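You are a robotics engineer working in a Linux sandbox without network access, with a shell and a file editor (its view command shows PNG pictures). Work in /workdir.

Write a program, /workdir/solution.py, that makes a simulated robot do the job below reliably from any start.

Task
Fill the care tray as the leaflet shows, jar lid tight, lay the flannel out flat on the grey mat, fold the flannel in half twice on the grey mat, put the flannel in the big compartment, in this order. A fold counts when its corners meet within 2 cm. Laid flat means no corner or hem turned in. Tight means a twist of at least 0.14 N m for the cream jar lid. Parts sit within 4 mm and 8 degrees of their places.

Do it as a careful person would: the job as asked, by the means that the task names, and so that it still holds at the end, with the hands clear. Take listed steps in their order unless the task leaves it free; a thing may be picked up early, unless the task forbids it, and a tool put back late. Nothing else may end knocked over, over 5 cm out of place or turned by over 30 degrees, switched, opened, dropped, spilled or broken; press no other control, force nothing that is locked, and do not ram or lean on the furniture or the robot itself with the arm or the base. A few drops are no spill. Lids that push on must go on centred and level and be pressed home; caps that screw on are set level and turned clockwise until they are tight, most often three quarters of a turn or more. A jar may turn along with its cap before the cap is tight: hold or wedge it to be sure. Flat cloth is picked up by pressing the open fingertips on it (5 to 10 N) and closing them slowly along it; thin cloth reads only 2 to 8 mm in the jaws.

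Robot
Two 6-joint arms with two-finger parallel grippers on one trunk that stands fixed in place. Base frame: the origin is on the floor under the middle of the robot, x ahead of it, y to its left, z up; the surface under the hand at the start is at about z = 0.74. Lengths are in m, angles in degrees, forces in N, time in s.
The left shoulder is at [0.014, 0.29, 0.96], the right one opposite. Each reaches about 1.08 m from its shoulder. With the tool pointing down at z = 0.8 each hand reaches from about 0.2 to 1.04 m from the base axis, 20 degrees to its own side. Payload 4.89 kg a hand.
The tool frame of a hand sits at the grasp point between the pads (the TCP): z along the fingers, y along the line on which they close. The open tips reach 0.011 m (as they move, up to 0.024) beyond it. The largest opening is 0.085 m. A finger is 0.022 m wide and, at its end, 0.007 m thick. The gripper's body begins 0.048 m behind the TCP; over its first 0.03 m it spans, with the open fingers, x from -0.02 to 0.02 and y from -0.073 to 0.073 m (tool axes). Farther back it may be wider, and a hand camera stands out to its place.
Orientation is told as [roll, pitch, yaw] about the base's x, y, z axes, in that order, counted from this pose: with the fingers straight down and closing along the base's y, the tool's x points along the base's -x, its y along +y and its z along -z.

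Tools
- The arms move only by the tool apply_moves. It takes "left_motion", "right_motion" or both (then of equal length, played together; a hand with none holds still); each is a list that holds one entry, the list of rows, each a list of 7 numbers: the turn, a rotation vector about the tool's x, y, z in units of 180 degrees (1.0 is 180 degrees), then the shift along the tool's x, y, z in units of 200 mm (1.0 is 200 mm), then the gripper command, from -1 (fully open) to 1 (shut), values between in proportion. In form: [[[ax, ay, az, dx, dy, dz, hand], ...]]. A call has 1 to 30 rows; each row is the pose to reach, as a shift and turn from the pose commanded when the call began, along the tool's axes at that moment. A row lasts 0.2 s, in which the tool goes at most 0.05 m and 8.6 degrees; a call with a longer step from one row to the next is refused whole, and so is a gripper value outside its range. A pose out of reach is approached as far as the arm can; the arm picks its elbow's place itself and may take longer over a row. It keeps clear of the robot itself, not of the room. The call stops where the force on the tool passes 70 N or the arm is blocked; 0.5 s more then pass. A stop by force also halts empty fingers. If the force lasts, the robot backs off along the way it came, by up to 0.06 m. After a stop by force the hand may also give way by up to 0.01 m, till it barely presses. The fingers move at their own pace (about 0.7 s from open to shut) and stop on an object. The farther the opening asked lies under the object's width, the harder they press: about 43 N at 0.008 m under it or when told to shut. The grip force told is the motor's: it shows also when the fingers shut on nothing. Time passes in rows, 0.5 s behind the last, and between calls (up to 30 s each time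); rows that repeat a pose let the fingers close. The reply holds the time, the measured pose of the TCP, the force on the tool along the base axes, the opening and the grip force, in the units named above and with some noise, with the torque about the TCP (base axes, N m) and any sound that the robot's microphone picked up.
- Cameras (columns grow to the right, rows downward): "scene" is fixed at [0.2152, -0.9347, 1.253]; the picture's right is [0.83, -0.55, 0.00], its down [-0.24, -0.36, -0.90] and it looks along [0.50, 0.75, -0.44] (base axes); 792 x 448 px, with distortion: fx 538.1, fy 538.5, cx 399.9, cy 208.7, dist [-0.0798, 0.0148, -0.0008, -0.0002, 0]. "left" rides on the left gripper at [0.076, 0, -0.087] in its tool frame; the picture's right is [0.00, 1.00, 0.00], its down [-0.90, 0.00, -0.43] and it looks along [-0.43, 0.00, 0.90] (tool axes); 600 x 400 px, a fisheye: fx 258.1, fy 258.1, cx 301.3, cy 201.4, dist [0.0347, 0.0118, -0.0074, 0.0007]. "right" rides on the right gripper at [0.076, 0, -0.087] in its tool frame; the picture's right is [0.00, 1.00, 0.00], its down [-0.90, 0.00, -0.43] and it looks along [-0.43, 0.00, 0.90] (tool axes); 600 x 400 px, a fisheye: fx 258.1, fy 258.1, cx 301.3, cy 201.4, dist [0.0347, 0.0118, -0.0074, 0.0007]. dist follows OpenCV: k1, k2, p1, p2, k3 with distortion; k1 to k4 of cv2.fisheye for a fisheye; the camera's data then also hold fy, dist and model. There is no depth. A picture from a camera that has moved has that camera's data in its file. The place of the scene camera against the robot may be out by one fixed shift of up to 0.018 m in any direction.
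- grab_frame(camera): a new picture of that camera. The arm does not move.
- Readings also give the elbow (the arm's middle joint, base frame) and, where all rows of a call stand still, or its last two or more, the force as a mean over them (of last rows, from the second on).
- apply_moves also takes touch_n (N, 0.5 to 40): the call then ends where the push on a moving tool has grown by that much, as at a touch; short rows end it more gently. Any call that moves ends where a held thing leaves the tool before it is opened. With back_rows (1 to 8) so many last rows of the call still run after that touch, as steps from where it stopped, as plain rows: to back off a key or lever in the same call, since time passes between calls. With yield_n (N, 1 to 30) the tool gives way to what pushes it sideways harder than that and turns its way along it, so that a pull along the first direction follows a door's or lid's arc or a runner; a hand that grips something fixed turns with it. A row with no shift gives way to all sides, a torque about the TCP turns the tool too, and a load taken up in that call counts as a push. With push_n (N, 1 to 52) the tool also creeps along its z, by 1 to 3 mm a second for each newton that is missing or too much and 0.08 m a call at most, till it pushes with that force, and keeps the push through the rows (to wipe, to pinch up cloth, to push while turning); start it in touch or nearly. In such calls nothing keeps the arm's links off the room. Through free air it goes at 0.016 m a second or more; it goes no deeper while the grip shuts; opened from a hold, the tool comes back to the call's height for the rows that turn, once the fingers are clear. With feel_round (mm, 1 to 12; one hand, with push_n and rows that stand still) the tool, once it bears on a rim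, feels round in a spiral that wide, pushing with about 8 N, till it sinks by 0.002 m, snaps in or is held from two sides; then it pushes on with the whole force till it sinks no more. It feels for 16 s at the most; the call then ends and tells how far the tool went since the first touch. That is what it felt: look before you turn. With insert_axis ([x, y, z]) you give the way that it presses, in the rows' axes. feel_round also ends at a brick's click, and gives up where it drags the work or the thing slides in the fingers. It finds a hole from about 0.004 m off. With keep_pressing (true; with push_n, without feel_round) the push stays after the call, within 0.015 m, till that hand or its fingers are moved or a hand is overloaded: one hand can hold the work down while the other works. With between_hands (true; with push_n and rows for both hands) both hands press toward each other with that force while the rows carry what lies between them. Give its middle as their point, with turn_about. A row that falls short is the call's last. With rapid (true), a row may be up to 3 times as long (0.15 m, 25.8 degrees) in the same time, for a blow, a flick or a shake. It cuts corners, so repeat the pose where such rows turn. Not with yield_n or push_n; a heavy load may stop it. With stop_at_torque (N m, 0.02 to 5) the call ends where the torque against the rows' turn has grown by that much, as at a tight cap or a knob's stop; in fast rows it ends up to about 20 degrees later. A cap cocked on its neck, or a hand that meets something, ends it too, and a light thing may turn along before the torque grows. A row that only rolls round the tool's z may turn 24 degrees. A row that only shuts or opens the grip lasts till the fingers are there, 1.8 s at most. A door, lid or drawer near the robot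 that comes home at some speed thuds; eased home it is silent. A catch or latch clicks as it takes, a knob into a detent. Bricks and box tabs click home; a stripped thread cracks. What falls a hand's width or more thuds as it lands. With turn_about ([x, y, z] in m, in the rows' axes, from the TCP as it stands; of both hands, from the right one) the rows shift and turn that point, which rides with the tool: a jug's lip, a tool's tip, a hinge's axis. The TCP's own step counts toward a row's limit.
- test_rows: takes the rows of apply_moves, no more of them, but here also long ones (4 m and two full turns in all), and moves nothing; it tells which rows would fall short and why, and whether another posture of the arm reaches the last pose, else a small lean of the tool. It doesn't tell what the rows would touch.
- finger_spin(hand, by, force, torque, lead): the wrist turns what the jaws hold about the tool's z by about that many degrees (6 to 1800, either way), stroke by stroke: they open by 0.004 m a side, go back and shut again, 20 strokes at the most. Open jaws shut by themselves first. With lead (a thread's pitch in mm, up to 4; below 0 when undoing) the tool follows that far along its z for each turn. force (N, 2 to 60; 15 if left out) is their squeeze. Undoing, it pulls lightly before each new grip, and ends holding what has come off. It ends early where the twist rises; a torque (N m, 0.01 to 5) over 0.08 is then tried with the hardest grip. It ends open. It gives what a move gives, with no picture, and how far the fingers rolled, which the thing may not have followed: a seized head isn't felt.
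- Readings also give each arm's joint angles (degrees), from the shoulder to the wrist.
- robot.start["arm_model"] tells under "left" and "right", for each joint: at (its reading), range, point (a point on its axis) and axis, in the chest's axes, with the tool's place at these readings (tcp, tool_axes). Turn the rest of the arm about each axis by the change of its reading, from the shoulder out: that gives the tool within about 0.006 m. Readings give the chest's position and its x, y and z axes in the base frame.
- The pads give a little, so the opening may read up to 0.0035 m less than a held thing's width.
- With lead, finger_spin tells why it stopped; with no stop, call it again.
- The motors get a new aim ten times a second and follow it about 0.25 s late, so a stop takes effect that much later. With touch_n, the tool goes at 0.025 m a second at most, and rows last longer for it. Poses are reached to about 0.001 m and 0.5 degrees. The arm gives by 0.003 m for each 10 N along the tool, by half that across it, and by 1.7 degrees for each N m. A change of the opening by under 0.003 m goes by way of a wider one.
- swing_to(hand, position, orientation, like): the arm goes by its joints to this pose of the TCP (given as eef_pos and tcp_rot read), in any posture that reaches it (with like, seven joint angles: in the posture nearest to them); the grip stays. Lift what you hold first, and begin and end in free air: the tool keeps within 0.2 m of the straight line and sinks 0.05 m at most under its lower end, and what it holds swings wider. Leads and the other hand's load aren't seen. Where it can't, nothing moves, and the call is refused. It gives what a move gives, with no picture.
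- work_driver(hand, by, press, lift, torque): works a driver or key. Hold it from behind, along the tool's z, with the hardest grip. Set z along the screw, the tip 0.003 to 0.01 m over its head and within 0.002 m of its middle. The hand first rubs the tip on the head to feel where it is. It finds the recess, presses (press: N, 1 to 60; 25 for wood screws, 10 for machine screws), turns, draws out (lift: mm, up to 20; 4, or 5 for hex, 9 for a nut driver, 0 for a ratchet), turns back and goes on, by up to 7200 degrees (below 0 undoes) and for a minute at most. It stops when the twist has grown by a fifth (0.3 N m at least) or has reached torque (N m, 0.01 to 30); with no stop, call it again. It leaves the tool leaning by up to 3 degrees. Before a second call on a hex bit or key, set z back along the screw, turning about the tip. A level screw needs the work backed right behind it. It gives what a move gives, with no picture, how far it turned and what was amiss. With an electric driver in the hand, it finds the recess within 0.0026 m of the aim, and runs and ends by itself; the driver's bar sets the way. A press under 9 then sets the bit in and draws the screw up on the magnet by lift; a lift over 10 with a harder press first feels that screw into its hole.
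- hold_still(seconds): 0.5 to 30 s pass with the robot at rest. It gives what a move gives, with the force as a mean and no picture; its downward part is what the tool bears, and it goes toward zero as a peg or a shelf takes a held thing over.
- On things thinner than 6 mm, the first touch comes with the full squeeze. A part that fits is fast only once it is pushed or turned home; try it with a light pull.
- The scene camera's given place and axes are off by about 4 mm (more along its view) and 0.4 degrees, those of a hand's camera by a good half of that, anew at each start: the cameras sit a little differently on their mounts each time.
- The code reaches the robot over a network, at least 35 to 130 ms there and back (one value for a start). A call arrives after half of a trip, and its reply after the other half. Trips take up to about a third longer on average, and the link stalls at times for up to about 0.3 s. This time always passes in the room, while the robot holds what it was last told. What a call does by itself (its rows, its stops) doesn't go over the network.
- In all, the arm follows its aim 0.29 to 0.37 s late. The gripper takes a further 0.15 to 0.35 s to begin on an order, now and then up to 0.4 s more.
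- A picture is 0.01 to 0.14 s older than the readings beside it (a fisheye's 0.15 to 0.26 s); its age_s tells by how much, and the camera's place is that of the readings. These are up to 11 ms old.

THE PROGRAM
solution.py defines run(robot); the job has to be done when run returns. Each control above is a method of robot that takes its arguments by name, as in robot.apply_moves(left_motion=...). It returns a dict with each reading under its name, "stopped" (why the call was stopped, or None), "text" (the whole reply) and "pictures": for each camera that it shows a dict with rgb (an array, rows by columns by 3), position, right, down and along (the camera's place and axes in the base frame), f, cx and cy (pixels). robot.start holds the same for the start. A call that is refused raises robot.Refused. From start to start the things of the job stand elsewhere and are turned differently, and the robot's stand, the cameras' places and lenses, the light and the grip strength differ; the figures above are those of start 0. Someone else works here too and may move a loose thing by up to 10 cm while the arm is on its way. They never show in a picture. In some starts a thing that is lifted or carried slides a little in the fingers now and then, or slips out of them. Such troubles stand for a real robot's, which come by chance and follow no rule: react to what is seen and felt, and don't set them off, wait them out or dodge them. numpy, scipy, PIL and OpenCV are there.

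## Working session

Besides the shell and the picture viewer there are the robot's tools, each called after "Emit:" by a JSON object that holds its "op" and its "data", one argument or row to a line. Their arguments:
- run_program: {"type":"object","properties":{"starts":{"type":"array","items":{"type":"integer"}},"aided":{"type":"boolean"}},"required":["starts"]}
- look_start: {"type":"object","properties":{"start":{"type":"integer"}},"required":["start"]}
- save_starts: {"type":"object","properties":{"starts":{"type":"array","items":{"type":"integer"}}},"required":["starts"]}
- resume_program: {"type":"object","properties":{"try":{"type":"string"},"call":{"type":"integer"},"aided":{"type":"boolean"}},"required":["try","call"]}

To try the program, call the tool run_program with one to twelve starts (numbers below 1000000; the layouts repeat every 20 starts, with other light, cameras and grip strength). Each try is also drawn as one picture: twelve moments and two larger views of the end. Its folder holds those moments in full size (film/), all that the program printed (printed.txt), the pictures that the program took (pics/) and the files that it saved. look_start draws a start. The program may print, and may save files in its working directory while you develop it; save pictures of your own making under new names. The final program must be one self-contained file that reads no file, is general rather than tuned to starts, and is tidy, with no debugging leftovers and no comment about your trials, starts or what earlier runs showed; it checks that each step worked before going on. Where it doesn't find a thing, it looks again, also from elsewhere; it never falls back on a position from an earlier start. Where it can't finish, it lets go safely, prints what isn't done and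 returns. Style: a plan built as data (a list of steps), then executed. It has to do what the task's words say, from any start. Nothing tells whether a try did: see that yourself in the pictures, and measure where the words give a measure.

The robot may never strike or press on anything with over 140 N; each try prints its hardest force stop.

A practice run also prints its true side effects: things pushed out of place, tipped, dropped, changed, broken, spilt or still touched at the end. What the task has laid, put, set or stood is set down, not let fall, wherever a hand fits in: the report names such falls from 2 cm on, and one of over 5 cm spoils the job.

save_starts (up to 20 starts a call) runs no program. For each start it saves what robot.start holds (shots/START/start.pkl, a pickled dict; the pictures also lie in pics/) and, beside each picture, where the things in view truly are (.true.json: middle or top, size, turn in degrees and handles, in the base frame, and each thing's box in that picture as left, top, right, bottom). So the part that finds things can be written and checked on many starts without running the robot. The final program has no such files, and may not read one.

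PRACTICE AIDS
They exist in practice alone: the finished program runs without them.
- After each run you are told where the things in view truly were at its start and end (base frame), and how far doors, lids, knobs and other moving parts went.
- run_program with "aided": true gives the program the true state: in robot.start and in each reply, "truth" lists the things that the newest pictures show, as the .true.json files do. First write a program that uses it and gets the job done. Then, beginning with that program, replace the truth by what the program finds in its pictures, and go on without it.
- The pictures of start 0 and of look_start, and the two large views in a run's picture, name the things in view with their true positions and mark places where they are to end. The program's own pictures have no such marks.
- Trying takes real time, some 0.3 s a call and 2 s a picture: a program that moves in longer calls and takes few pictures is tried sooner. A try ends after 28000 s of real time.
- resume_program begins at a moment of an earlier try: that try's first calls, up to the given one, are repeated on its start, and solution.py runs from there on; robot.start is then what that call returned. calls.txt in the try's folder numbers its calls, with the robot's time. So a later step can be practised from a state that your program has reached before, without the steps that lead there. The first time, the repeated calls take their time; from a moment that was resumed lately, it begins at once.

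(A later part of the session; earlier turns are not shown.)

View /workdir/view/e.png

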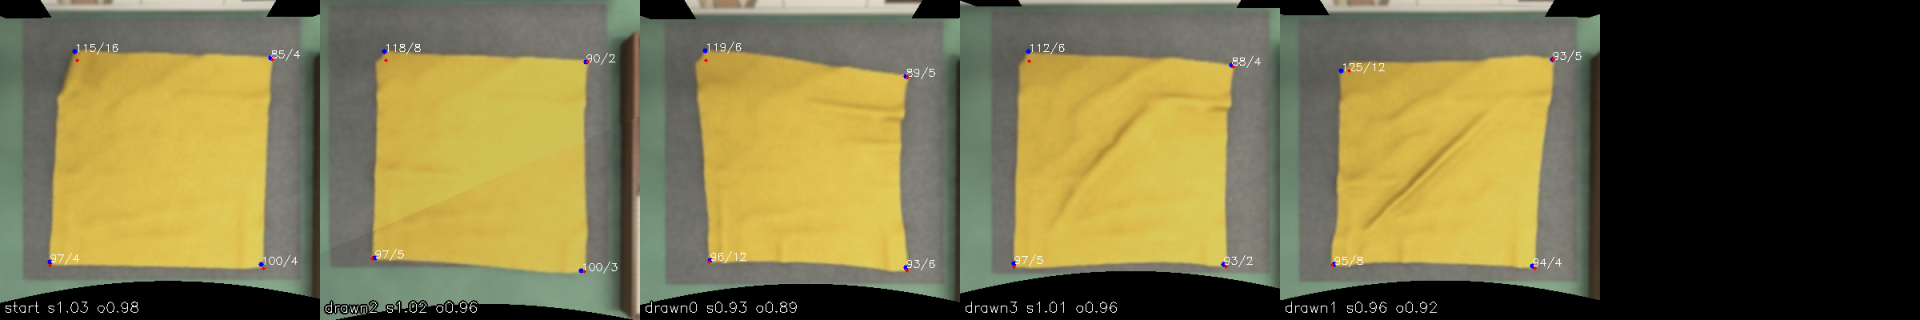

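```bash
cd /workdir && wc -l src/*.py && cat src/a_base.py
```

```text
  226 src/a_base.py
  203 src/b_view.py
   88 src/c_job.py
  518 src/d_tray.py
  610 src/e_cloth.py
 1645 total
"""Fill the shoe care tray as its leaflet shows, then flatten, fold and stow the flannel."""
from collections import namedtuple
from dataclasses import dataclass, field

import cv2
import numpy as np
from scipy.optimize import least_squares
from scipy.spatial.transform import Rotation

TABLE = 0.74
HANDS = ("left", "right")
SIDE = {"left": 1.0, "right": -1.0}
UP = np.array([0.0, 0.0, 1.0])


class Trouble(Exception):
    """Something did not go as intended."""


class Blocked(Trouble):
    """A hand did not get to where it was sent."""


# ---------------------------------------------------------------- geometry

def unit(v):
    return np.asarray(v, float) / max(np.linalg.norm(v), 1e-9)


def across(v):
    """The plane vector v, turned left by a right angle."""
    return np.array([-v[1], v[0]])


def heading(degrees):
    return np.array([np.cos(np.radians(degrees)), np.sin(np.radians(degrees))])


def bearing(v):
    return float(np.degrees(np.arctan2(v[1], v[0])))


def wrap(degrees, period=360.0):
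    return (degrees + period / 2) % period - period / 2


def at(xy, z):
    return np.array([xy[0], xy[1], z], float)


def turned(rotvec):
    return Rotation.from_rotvec(rotvec).as_matrix()


def yawed(degrees):
    return turned(UP * np.radians(degrees))


def angle_between(a, b):
    return float(np.degrees(Rotation.from_matrix(a.T @ b).magnitude()))


class Pose(namedtuple("Pose", "p R")):
    """A place and three axes."""

    def __matmul__(self, other):
        return Pose(self.p + self.R @ other.p, self.R @ other.R)

    def inverse(self):
        return Pose(-self.R.T @ self.p, self.R.T)

    def carry(self, points):
        return np.asarray(points, float) @ self.R.T + self.p

    def shifted(self, by):
        return Pose(self.p + by, self.R)

    def nudged(self, six):
        """Shifted by six[:3] and turned by six[3:], both in its own axes."""
        return self @ Pose(np.asarray(six[:3], float), turned(six[3:]))

    def toward(self, other, share):
        """Part of the way to the other pose; the yaw never passes 180 degrees, where the wrist ends."""
        spin = other.yaw - self.yaw
        tilt = Rotation.from_matrix(self.R.T @ yawed(-spin) @ other.R).as_rotvec()
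        return Pose(self.p + share * (other.p - self.p), yawed(share * spin) @ self.R @ turned(share * tilt))

    def turn_to(self, other):
        """How many degrees of turning that way takes."""
        return 4 * max(angle_between(self.toward(other, k / 4).R, self.toward(other, (k + 1) / 4).R) for k in range(4))

    @property
    def xy(self):
        return self.p[:2]

    @property
    def yaw(self):
        """The turn about the vertical, read off the y axis so that it also suits a tool."""
        return wrap(bearing(self.R[:2, 1]) - 90)


# ---------------------------------------------------------------- the arms

DOWN = np.diag([-1.0, 1.0, -1.0])
OPEN, SHUT = 0.085, 0.0
TIP = 0.023                 # from the grasp point to the tips of nearly shut fingers
ARM_FOLDED, ARM_STRETCHED = 0.165, 0.810
WRIST_LINK, WRIST_OFFSET, WRIST_HEIGHT = 0.1, 0.134, 0.242


def upright(xy, z, yaw=0.0):
    """The tool pose with the fingers straight down."""
    return Pose(at(xy, z), yawed(yaw) @ DOWN)


class Arms:
    """Moves the hands through poses given in the base frame and keeps the newest readings."""

    def __init__(self, robot):
        self.robot = robot
        self.readings = dict(robot.start)
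        self.opening = {hand: OPEN for hand in HANDS}
        chest = np.array(robot.start["chest position"])
        self.shoulder = {hand: chest + robot.start["arm_model"][hand]["point"][0] for hand in HANDS}

    def call(self, control, **arguments):
        try:
            reply = getattr(self.robot, control)(**arguments)
        except self.robot.Refused as refusal:
            raise Blocked(f"{control} was refused: {refusal}") from refusal
        self.readings.update(reply)
        return reply

    def pose(self, hand):
        turn = Rotation.from_euler("xyz", self.readings[hand + "_tcp_rot"], degrees=True)
        return Pose(np.array(self.readings[hand + "_eef_pos"], float), turn.as_matrix() @ DOWN)

    def width(self, hand):
        return self.readings[hand + "_width"]

    def force(self, hand):
        return np.array(self.readings[hand + "_force"], float)

    def stretch(self, hand, pose):
        """The distance from shoulder to wrist for a pose with the fingers more or less down."""
        wrist = pose.p - WRIST_HEIGHT * pose.R[:, 2] - self.shoulder[hand]
        out = np.sqrt(max(wrist[:2] @ wrist[:2] - WRIST_OFFSET ** 2, 0.0))
        lean = pose.R[:2, 2] @ unit(wrist[:2])
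        return np.hypot(out - WRIST_LINK * np.sqrt(1 - lean ** 2), wrist[2] - WRIST_LINK * lean)

    def reaches(self, hand, pose):
        return ARM_FOLDED <= self.stretch(hand, pose) <= ARM_STRETCHED

    def leaning(self, hand, pose):
        """The pose, with the fingers leant outward or inward as far as it takes to reach it."""
        axis = at(across(unit(pose.xy - self.shoulder[hand][:2])), 0) * np.sign(0.5 - self.stretch(hand, pose))
        for degrees in range(0, 46):
            leant = Pose(pose.p, turned(axis * np.radians(degrees)) @ pose.R)
            if self.reaches(hand, leant):
                break
        return leant

    def rows(self, hand, origin, poses):
        """(pose, opening) pairs as the rows of a call that begins at origin."""
        rows = []
        for pose, opening in poses:
            step = origin.inverse() @ pose
            turn = Rotation.from_matrix(step.R).as_rotvec() / np.pi
            rows.append([*map(float, turn), *map(float, step.p / 0.2), float(1 - 2 * opening / OPEN)])
        return {hand + "_motion": [rows]}

    def track(self, paths, step):
        """Paths of equal length, cut into rows. An entry is a pose or a new opening."""
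        now = {hand: (self.pose(hand), self.opening[hand]) for hand in paths}
        track = {hand: [] for hand in paths}
        for entries in zip(*paths.values()):
            goal = {hand: (entry, now[hand][1]) if isinstance(entry, Pose) else (now[hand][0], entry)
                    for hand, entry in zip(paths, entries)}
            count = 1 + int(max(max(np.linalg.norm(goal[hand][0].p - now[hand][0].p) / step,
                                    now[hand][0].turn_to(goal[hand][0]) / 8.0) for hand in paths))
            for hand in paths:
                track[hand] += [(now[hand][0].toward(goal[hand][0], (k + 1) / count), goal[hand][1])
                                for k in range(count)]
            now = goal
        return track

    def move(self, step=0.045, **paths):
        """Free motion of one hand or both; raises Blocked unless they arrive."""
        track = self.track(paths, step)
        for first in range(0, len(next(iter(track.values()))), 30):
            part = {hand: poses[first:first + 30] for hand, poses in track.items()}
            reply = self.play(part)
            for hand, poses in part.items():
                now, goal = self.pose(hand), poses[-1][0]
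                if reply["stopped"] or np.linalg.norm(now.p - goal.p) > 0.012 or angle_between(now.R, goal.R) > 4:
                    raise Blocked(reply["stopped"] or f"the {hand} hand fell short")

    def play(self, track, **options):
        for hand, poses in track.items():
            options.update(self.rows(hand, self.pose(hand), poses))
            self.opening[hand] = poses[-1][1]
        return self.call("apply_moves", **options)

    def go(self, hand, *path, step=0.045):
        self.move(step, **{hand: path})

    def settle(self, hand, pose):
        """Goes to a pose and takes out what error is left."""
        for _ in range(3):
            self.go(hand, pose)
            now = self.pose(hand)
            if np.linalg.norm(now.p - pose.p) < 0.0005 and angle_between(now.R, pose.R) < 0.4:
                break

    def feel(self, hand, *path, step=0.004, **options):
        """One call that may end at a touch; tells why it stopped, if it did."""
        track = self.track({hand: path}, step)
        return self.play({hand: track[hand][:30]}, **options)["stopped"]

    def passable(self, hand, *path):
        """Whether the arm can follow the path without meeting a limit or the robot itself."""
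        poses = self.track({hand: path}, 0.15)[hand]
        poses = poses[::-1][::1 + len(poses) // 30][::-1]
        return "short" not in self.call("test_rows", **self.rows(hand, self.pose(hand), poses))["text"]
```

```bash
cd /workdir && cat src/b_view.py src/c_job.py
```

```text
# ---------------------------------------------------------------- pictures

TABLE_COLOUR = np.array([112.0, 138.0, 116.0], np.float32)


def balanced(rgb):
    """A picture's colours as they would be in plain light, judged by the green table top."""
    rgb = rgb.astype(np.float32)
    r, g, b = np.moveaxis(rgb, -1, 0)
    green = (g > 1.1 * r) & (g > 1.04 * b) & (g > 60)
    return rgb * (TABLE_COLOUR / np.median(rgb[green], axis=0)) if green.sum() > 500 else rgb


class View:
    """A picture of a hand's fisheye camera, with the place from which it was taken."""

    def __init__(self, picture, tool, opening, mount_error=np.zeros(6)):
        self.rgb = balanced(picture["rgb"])
        self.lens = picture["f"], picture["fy"], picture["cx"], picture["cy"], np.array(picture["dist"])
        axes = Rotation.from_matrix(np.column_stack([picture[k] for k in ("right", "down", "along")]))
        self.told = Pose(np.array(picture["position"], float), axes.as_matrix())
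        self.camera = self.told.nudged(mount_error)
        self.tool, self.opening = tool, opening

    def project(self, points, camera=None):
        fx, fy, cx, cy, k = self.lens
        x, y, z = np.moveaxis((camera or self.camera).inverse().carry(points), -1, 0)
        radius = np.hypot(x, y) + 1e-12
        angle = np.arctan2(radius, z)
        scale = angle * np.polyval([*k[::-1], 1.0], angle ** 2) / radius
        return np.stack([cx + fx * x * scale, cy + fy * y * scale], -1)

    def shows(self, points):
        """Which points lie inside the picture and are not hidden by the gripper."""
        u, v = np.moveaxis(self.project(points), -1, 0)
        height, width = self.rgb.shape[:2]
        seen = (u > 2) & (u < width - 3) & (v > 2) & (v < height - 3)
        seen &= np.hypot(u - width / 2, v - height / 2) < 0.49 * width
        eye = self.tool.inverse().carry(self.camera.p)
        ray = self.tool.inverse().carry(points) - eye
        for x in (0.014, 0.007, 0.0, -0.007, -0.014):
            share = (x - eye[0]) / np.minimum(ray[..., 0], -1e-6)
            y, z = np.abs(eye[1] + share * ray[..., 1]), eye[2] + share * ray[..., 2]
            tips = 0.028 - 0.012 * (self.opening / OPEN) ** 2
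            finger = (y > self.opening / 2 - 0.003) & (y < self.opening / 2 + 0.014 + 1.2 * (tips - z)) & (z < tips)
            seen &= ~((share < 1) & (finger | (z < -0.028)))
        return seen

    def sample(self, pixels):
        pixels = pixels.astype(np.float32)
        return cv2.remap(self.rgb, pixels[..., 0], pixels[..., 1], cv2.INTER_LINEAR, borderMode=cv2.BORDER_REPLICATE)


class Chart:
    """A level plane as one or more views show it; rows run along x and columns along y."""

    def __init__(self, views, low, high, z, cell):
        self.low, self.cell = np.array(low, float), cell
        x, y = (np.arange(a, b, cell) for a, b in zip(low, high))
        points = np.stack(np.broadcast_arrays(x[:, None], y[None, :], z), -1)
        self.xy = points[..., :2]
        self.rgb = np.zeros(points.shape, np.float32)
        nearest = np.full(points.shape[:2], np.inf)
        for view in views:
            distance = np.where(view.shows(points), np.linalg.norm(self.xy - view.camera.xy, axis=-1), np.inf)
            better = distance < nearest
            self.rgb[better] = view.sample(view.project(points))[better]
            nearest = np.minimum(nearest, distance)
        self.seen = np.isfinite(nearest)

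    def place(self, contour):
        """OpenCV's (column, row) points as (x, y)."""
        return self.low + np.asarray(contour, float).reshape(-1, 2)[:, ::-1] * self.cell


def shades(rgb):
    """Brightness against the table's, and the logarithms of red and of blue against green."""
    r, g, b = np.moveaxis(rgb + 6.0, -1, 0)
    return (r + g + b) / (TABLE_COLOUR.sum() + 18), np.log(r / g), np.log(b / g)


def is_table(rgb):
    light, red, blue = shades(rgb)
    return (red < -0.13) & (blue < -0.07) & (light > 0.4)


def stencil(boxes, yaw, cell, discs):
    """A turned correlation kernel; a box is (x, y, half x, half y, weight), and later ones cover earlier ones."""
    radius = int(max(np.hypot(abs(x) + a, abs(y) + b) for x, y, a, b, _ in boxes) / cell) + 1
    grid = np.moveaxis(np.mgrid[-radius:radius + 1, -radius:radius + 1], 0, -1) * cell @ yawed(yaw)[:2, :2]
    kernel = np.zeros(grid.shape[:2], np.float32)
    for x, y, a, b, weight in boxes:
        kernel[np.linalg.norm((grid - (x, y)) / (a, b), 2 if discs else np.inf, axis=-1) <= 1] = weight
    return kernel / kernel.clip(0).sum()


def best_match(chart, layers, yaws, discs=False):
    """Where and how turned the (mask, boxes) layers fit best: score, place, yaw."""
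    best = (-np.inf, None, None)
    for yaw in yaws:
        score = sum(cv2.filter2D((mask * chart.seen).astype(np.float32), -1, stencil(boxes, yaw, chart.cell, discs),
                                 borderType=cv2.BORDER_CONSTANT) for mask, boxes in layers)
        peak = np.unravel_index(score.argmax(), score.shape)
        if score[peak] > best[0]:
            best = (float(score[peak]), chart.xy[peak], yaw)
    return best


# ---------------------------------------------------------------- fitting outlines to edges

Outline = namedtuple("Outline", "points normals")


def circle(centre, radius, z, count=40):
    normals = np.array([at(heading(360 * k / count), 0) for k in range(count)])
    return Outline(at(centre, z) + radius * normals, normals)


def rectangle(centre, size, z, spacing=0.004, corner=0.003):
    points, normals = [], []
    for normal in np.array([[1.0, 0], [0, 1], [-1, 0], [0, -1]]):
        depth, half = np.abs(normal) @ size / 2, np.abs(across(normal)) @ size / 2 - corner
        for along in np.linspace(-half, half, int(2 * half / spacing) + 2):
            points.append(at(centre + depth * normal + along * across(normal), z))
            normals.append(at(normal, 0))
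    return Outline(np.array(points), np.array(normals))


def joined(*outlines):
    return Outline(*(np.concatenate(arrays) for arrays in zip(*outlines)))


def find_edges(view, pose, outline, span, contrast):
    """Searches across each point of the outline: which points have an edge, its pixel and its direction."""
    points, normals = pose.carry(outline.points), outline.normals @ pose.R.T
    middle = view.project(points)
    outward = (view.project(points + 0.001 * normals) - middle) / 0.001
    along = view.project(points + 0.001 * np.cross(pose.R[:, 2], normals)) - middle
    direction = along[:, ::-1] * (1, -1) / np.linalg.norm(along, axis=1, keepdims=True)
    scale = (outward * direction).sum(1, keepdims=True)
    direction, scale = direction * np.sign(scale), np.abs(scale)
    reach = max(span * np.median(scale), 2.0)
    steps = np.arange(-reach - 2, reach + 2.01, 0.5)
    profile = view.sample(middle[:, None] + steps[None, :, None] * direction[:, None])
    profile = cv2.GaussianBlur(profile, (5, 1), 1.2)
    strength = contrast(profile[:, 4:], profile[:, :-4])
    peak = (strength * (1 - 0.3 * (steps[2:-2] / reach) ** 2))[:, 1:-1].argmax(1) + 1
    a, b, c = (strength[np.arange(len(peak)), peak + k] for k in (-1, 0, 1))
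    offset = steps[2:-2][peak] + 0.25 * np.clip((a - c) / np.minimum(a - 2 * b + c, -1e-6), -2, 2)
    shown = view.shows(points + span * normals) & view.shows(points - span * normals)
    found = shown & (b > 4) & (b >= a) & (b >= c)
    return shown, found, middle + offset[:, None] * direction, direction


def leaves_background(outside, inside):
    def unlike(colours):
        return 60 * np.tanh(np.linalg.norm(colours - outside[:, -1:], axis=-1) / 60)

    return unlike(inside) - unlike(outside)


def brighter_outside(outside, inside):
    return (outside - inside).mean(-1)


def greener_outside(outside, inside):
    return (outside - inside) @ np.array([-1.0, 1.5, -0.5], np.float32)


Fit = namedtuple("Fit", "pose support mount_error")


def fit_outline(views, pose, outline, contrast, slack, spans, calibrate=False):
    """Moves the outline onto the edges in the views.

    slack holds how far each of the six shifts and turns is expected to go, 0 for not at all. With
    calibrate, the camera's error on its mount is solved for as well. support is the share of the
    outline's visible points that end on an edge.
    """
    slack = np.concatenate([slack, np.repeat([0.004, 0.008], 3) * calibrate])
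    free = slack > 0
    state = np.zeros(12)

    def misfit(values, edges):
        state[free] = values * slack[free]
        points = pose.nudged(state[:6]).carry(outline.points)
        gaps = [((view.project(points[found], view.told.nudged(state[6:]) if calibrate else None)
                  - pixels[found]) * directions[found]).sum(1)
                for view, (_, found, pixels, directions) in zip(views, edges)]
        return np.concatenate([*gaps, 0.3 * values])

    values = np.zeros(free.sum())
    for span in spans:
        edges = [find_edges(view, pose.nudged(state[:6]), outline, span, contrast) for view in views]
        values = least_squares(misfit, values, args=(edges,), loss="cauchy", f_scale=max(0.5, 200 * span)).x
        gaps = misfit(values, edges)[:-len(values)]
        if calibrate:
            for view in views:
                view.camera = view.told.nudged(state[6:])
    shown = sum(edge[0].sum() for edge in edges)
    return Fit(pose.nudged(state[:6]), (np.abs(gaps) < 1.2).sum() / max(shown, 20), state[6:])


# ---------------------------------------------------------------- the job's state

MAT_SIZE, MAT_TOP = np.array([0.33, 0.35]), TABLE + 0.002
TRAY_SIZE = np.array([0.192, 0.336])
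CAMERA_OUT, CAMERA_BACK = 0.076, 0.087


@dataclass
class Job:
    """The arms, and what has been learnt about the bench so far."""
    arms: Arms
    mount_error: dict = field(default_factory=lambda: {hand: np.zeros(6) for hand in HANDS})
    mat: Pose = None
    tray: Pose = None
    survey: list = field(default_factory=list)
    places: dict = field(default_factory=dict)
    seated: list = field(default_factory=list)
    cloth: object = None

    def view(self, hand):
        picture = self.arms.call("grab_frame", camera=hand)["pictures"][hand]
        return View(picture, self.arms.pose(hand), self.arms.opening[hand], self.mount_error[hand])

    def viewpoint(self, hand, xy, height, yaw=0.0):
        """A tool pose whose camera is that high over the table and has the place in its clear field."""
        xy = xy + heading(yaw) * (CAMERA_OUT - 0.13 * height)
        return self.arms.leaning(hand, upright(xy, TABLE + height - CAMERA_BACK, yaw))

    def look(self, hand, xy, height, yaw=0.0):
        now = self.arms.pose(hand)
        lifted = self.arms.leaning(hand, Pose(at(now.xy, max(now.p[2], 0.87)), now.R))
        self.arms.go(hand, lifted, self.viewpoint(hand, xy, height, yaw), OPEN)
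        return self.view(hand)

    def room_beside_tray(self, xy):
        local = (xy - self.tray.xy) @ yawed(self.tray.yaw)[:2, :2]
        return np.linalg.norm(np.maximum(np.abs(local) - TRAY_SIZE / 2, 0), axis=-1)

    def rest_pose(self, hand):
        y = 0.1 if self.mat is None else self.mat.p[1]
        return upright((0.48, y + SIDE[hand] * 0.48), 1.02)

    def park(self, *hands):
        """Lifts the hands and takes them to their own sides, out of each other's way."""
        paths = {}
        for hand in hands:
            now = self.arms.pose(hand)
            lifted = self.arms.leaning(hand, upright(now.xy, max(now.p[2], 0.93), now.yaw))
            paths[hand] = [lifted, self.rest_pose(hand)]
        if any(np.linalg.norm(self.arms.pose(hand).p - path[-1].p) > 0.03 for hand, path in paths.items()):
            self.arms.move(**paths)


# ---------------------------------------------------------------- the mat

def spot_mat(views):
    chart = Chart(views, (0.3, -0.35), (1.1, 0.55), MAT_TOP, 0.005)
    light, red, blue = shades(chart.rgb)
    grey = (np.abs(red + 0.04) < 0.07) & (np.abs(blue + 0.05) < 0.08) & (light > 0.5) & (light < 1.15)
    a, b = MAT_SIZE / 2
    layers = [(grey, [(0, 0, a + 0.03, b + 0.03, -1.0), (0, 0, a, b, 1.0)]),
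              (-1.0 * is_table(chart.rgb), [(0, 0, a, b, 1.0)])]
    score, xy, yaw = best_match(chart, layers, range(-15, 16, 3))
    return Pose(at(xy, MAT_TOP), yawed(yaw)) if score > 0.3 else None


def find_mat(job):
    """Finds the mat with the left camera, and with it that camera's error on its mount."""
    job.park("right")
    views = []
    for xy in ((0.68, 0.12), (0.75, 0.0), (0.6, 0.25)):
        views.append(job.look("left", np.array(xy), 0.42))
        mat = spot_mat(views)
        if mat is not None:
            break
    else:
        raise Trouble("the grey mat is not to be seen")
    job.mat = mat
    job.park("right")
    for offset, height, yaw in (((0, 0.06), 0.32, 70), ((-0.06, 0.03), 0.27, 0), ((0, -0.03), 0.32, -70)):
        views.append(job.look("left", mat.xy + offset, height, yaw))
    fit = fit_outline(views, mat, rectangle(np.zeros(2), MAT_SIZE, 0, 0.008), greener_outside,
                      (0.02, 0.02, 0, 0, 0, 0.05), (0.015, 0.008, 0.004, 0.003), calibrate=True)
    if fit.support < 0.35:
        raise Trouble("the edges of the grey mat are unclear")
    job.mat, job.mount_error["left"] = fit.pose, fit.mount_error
```

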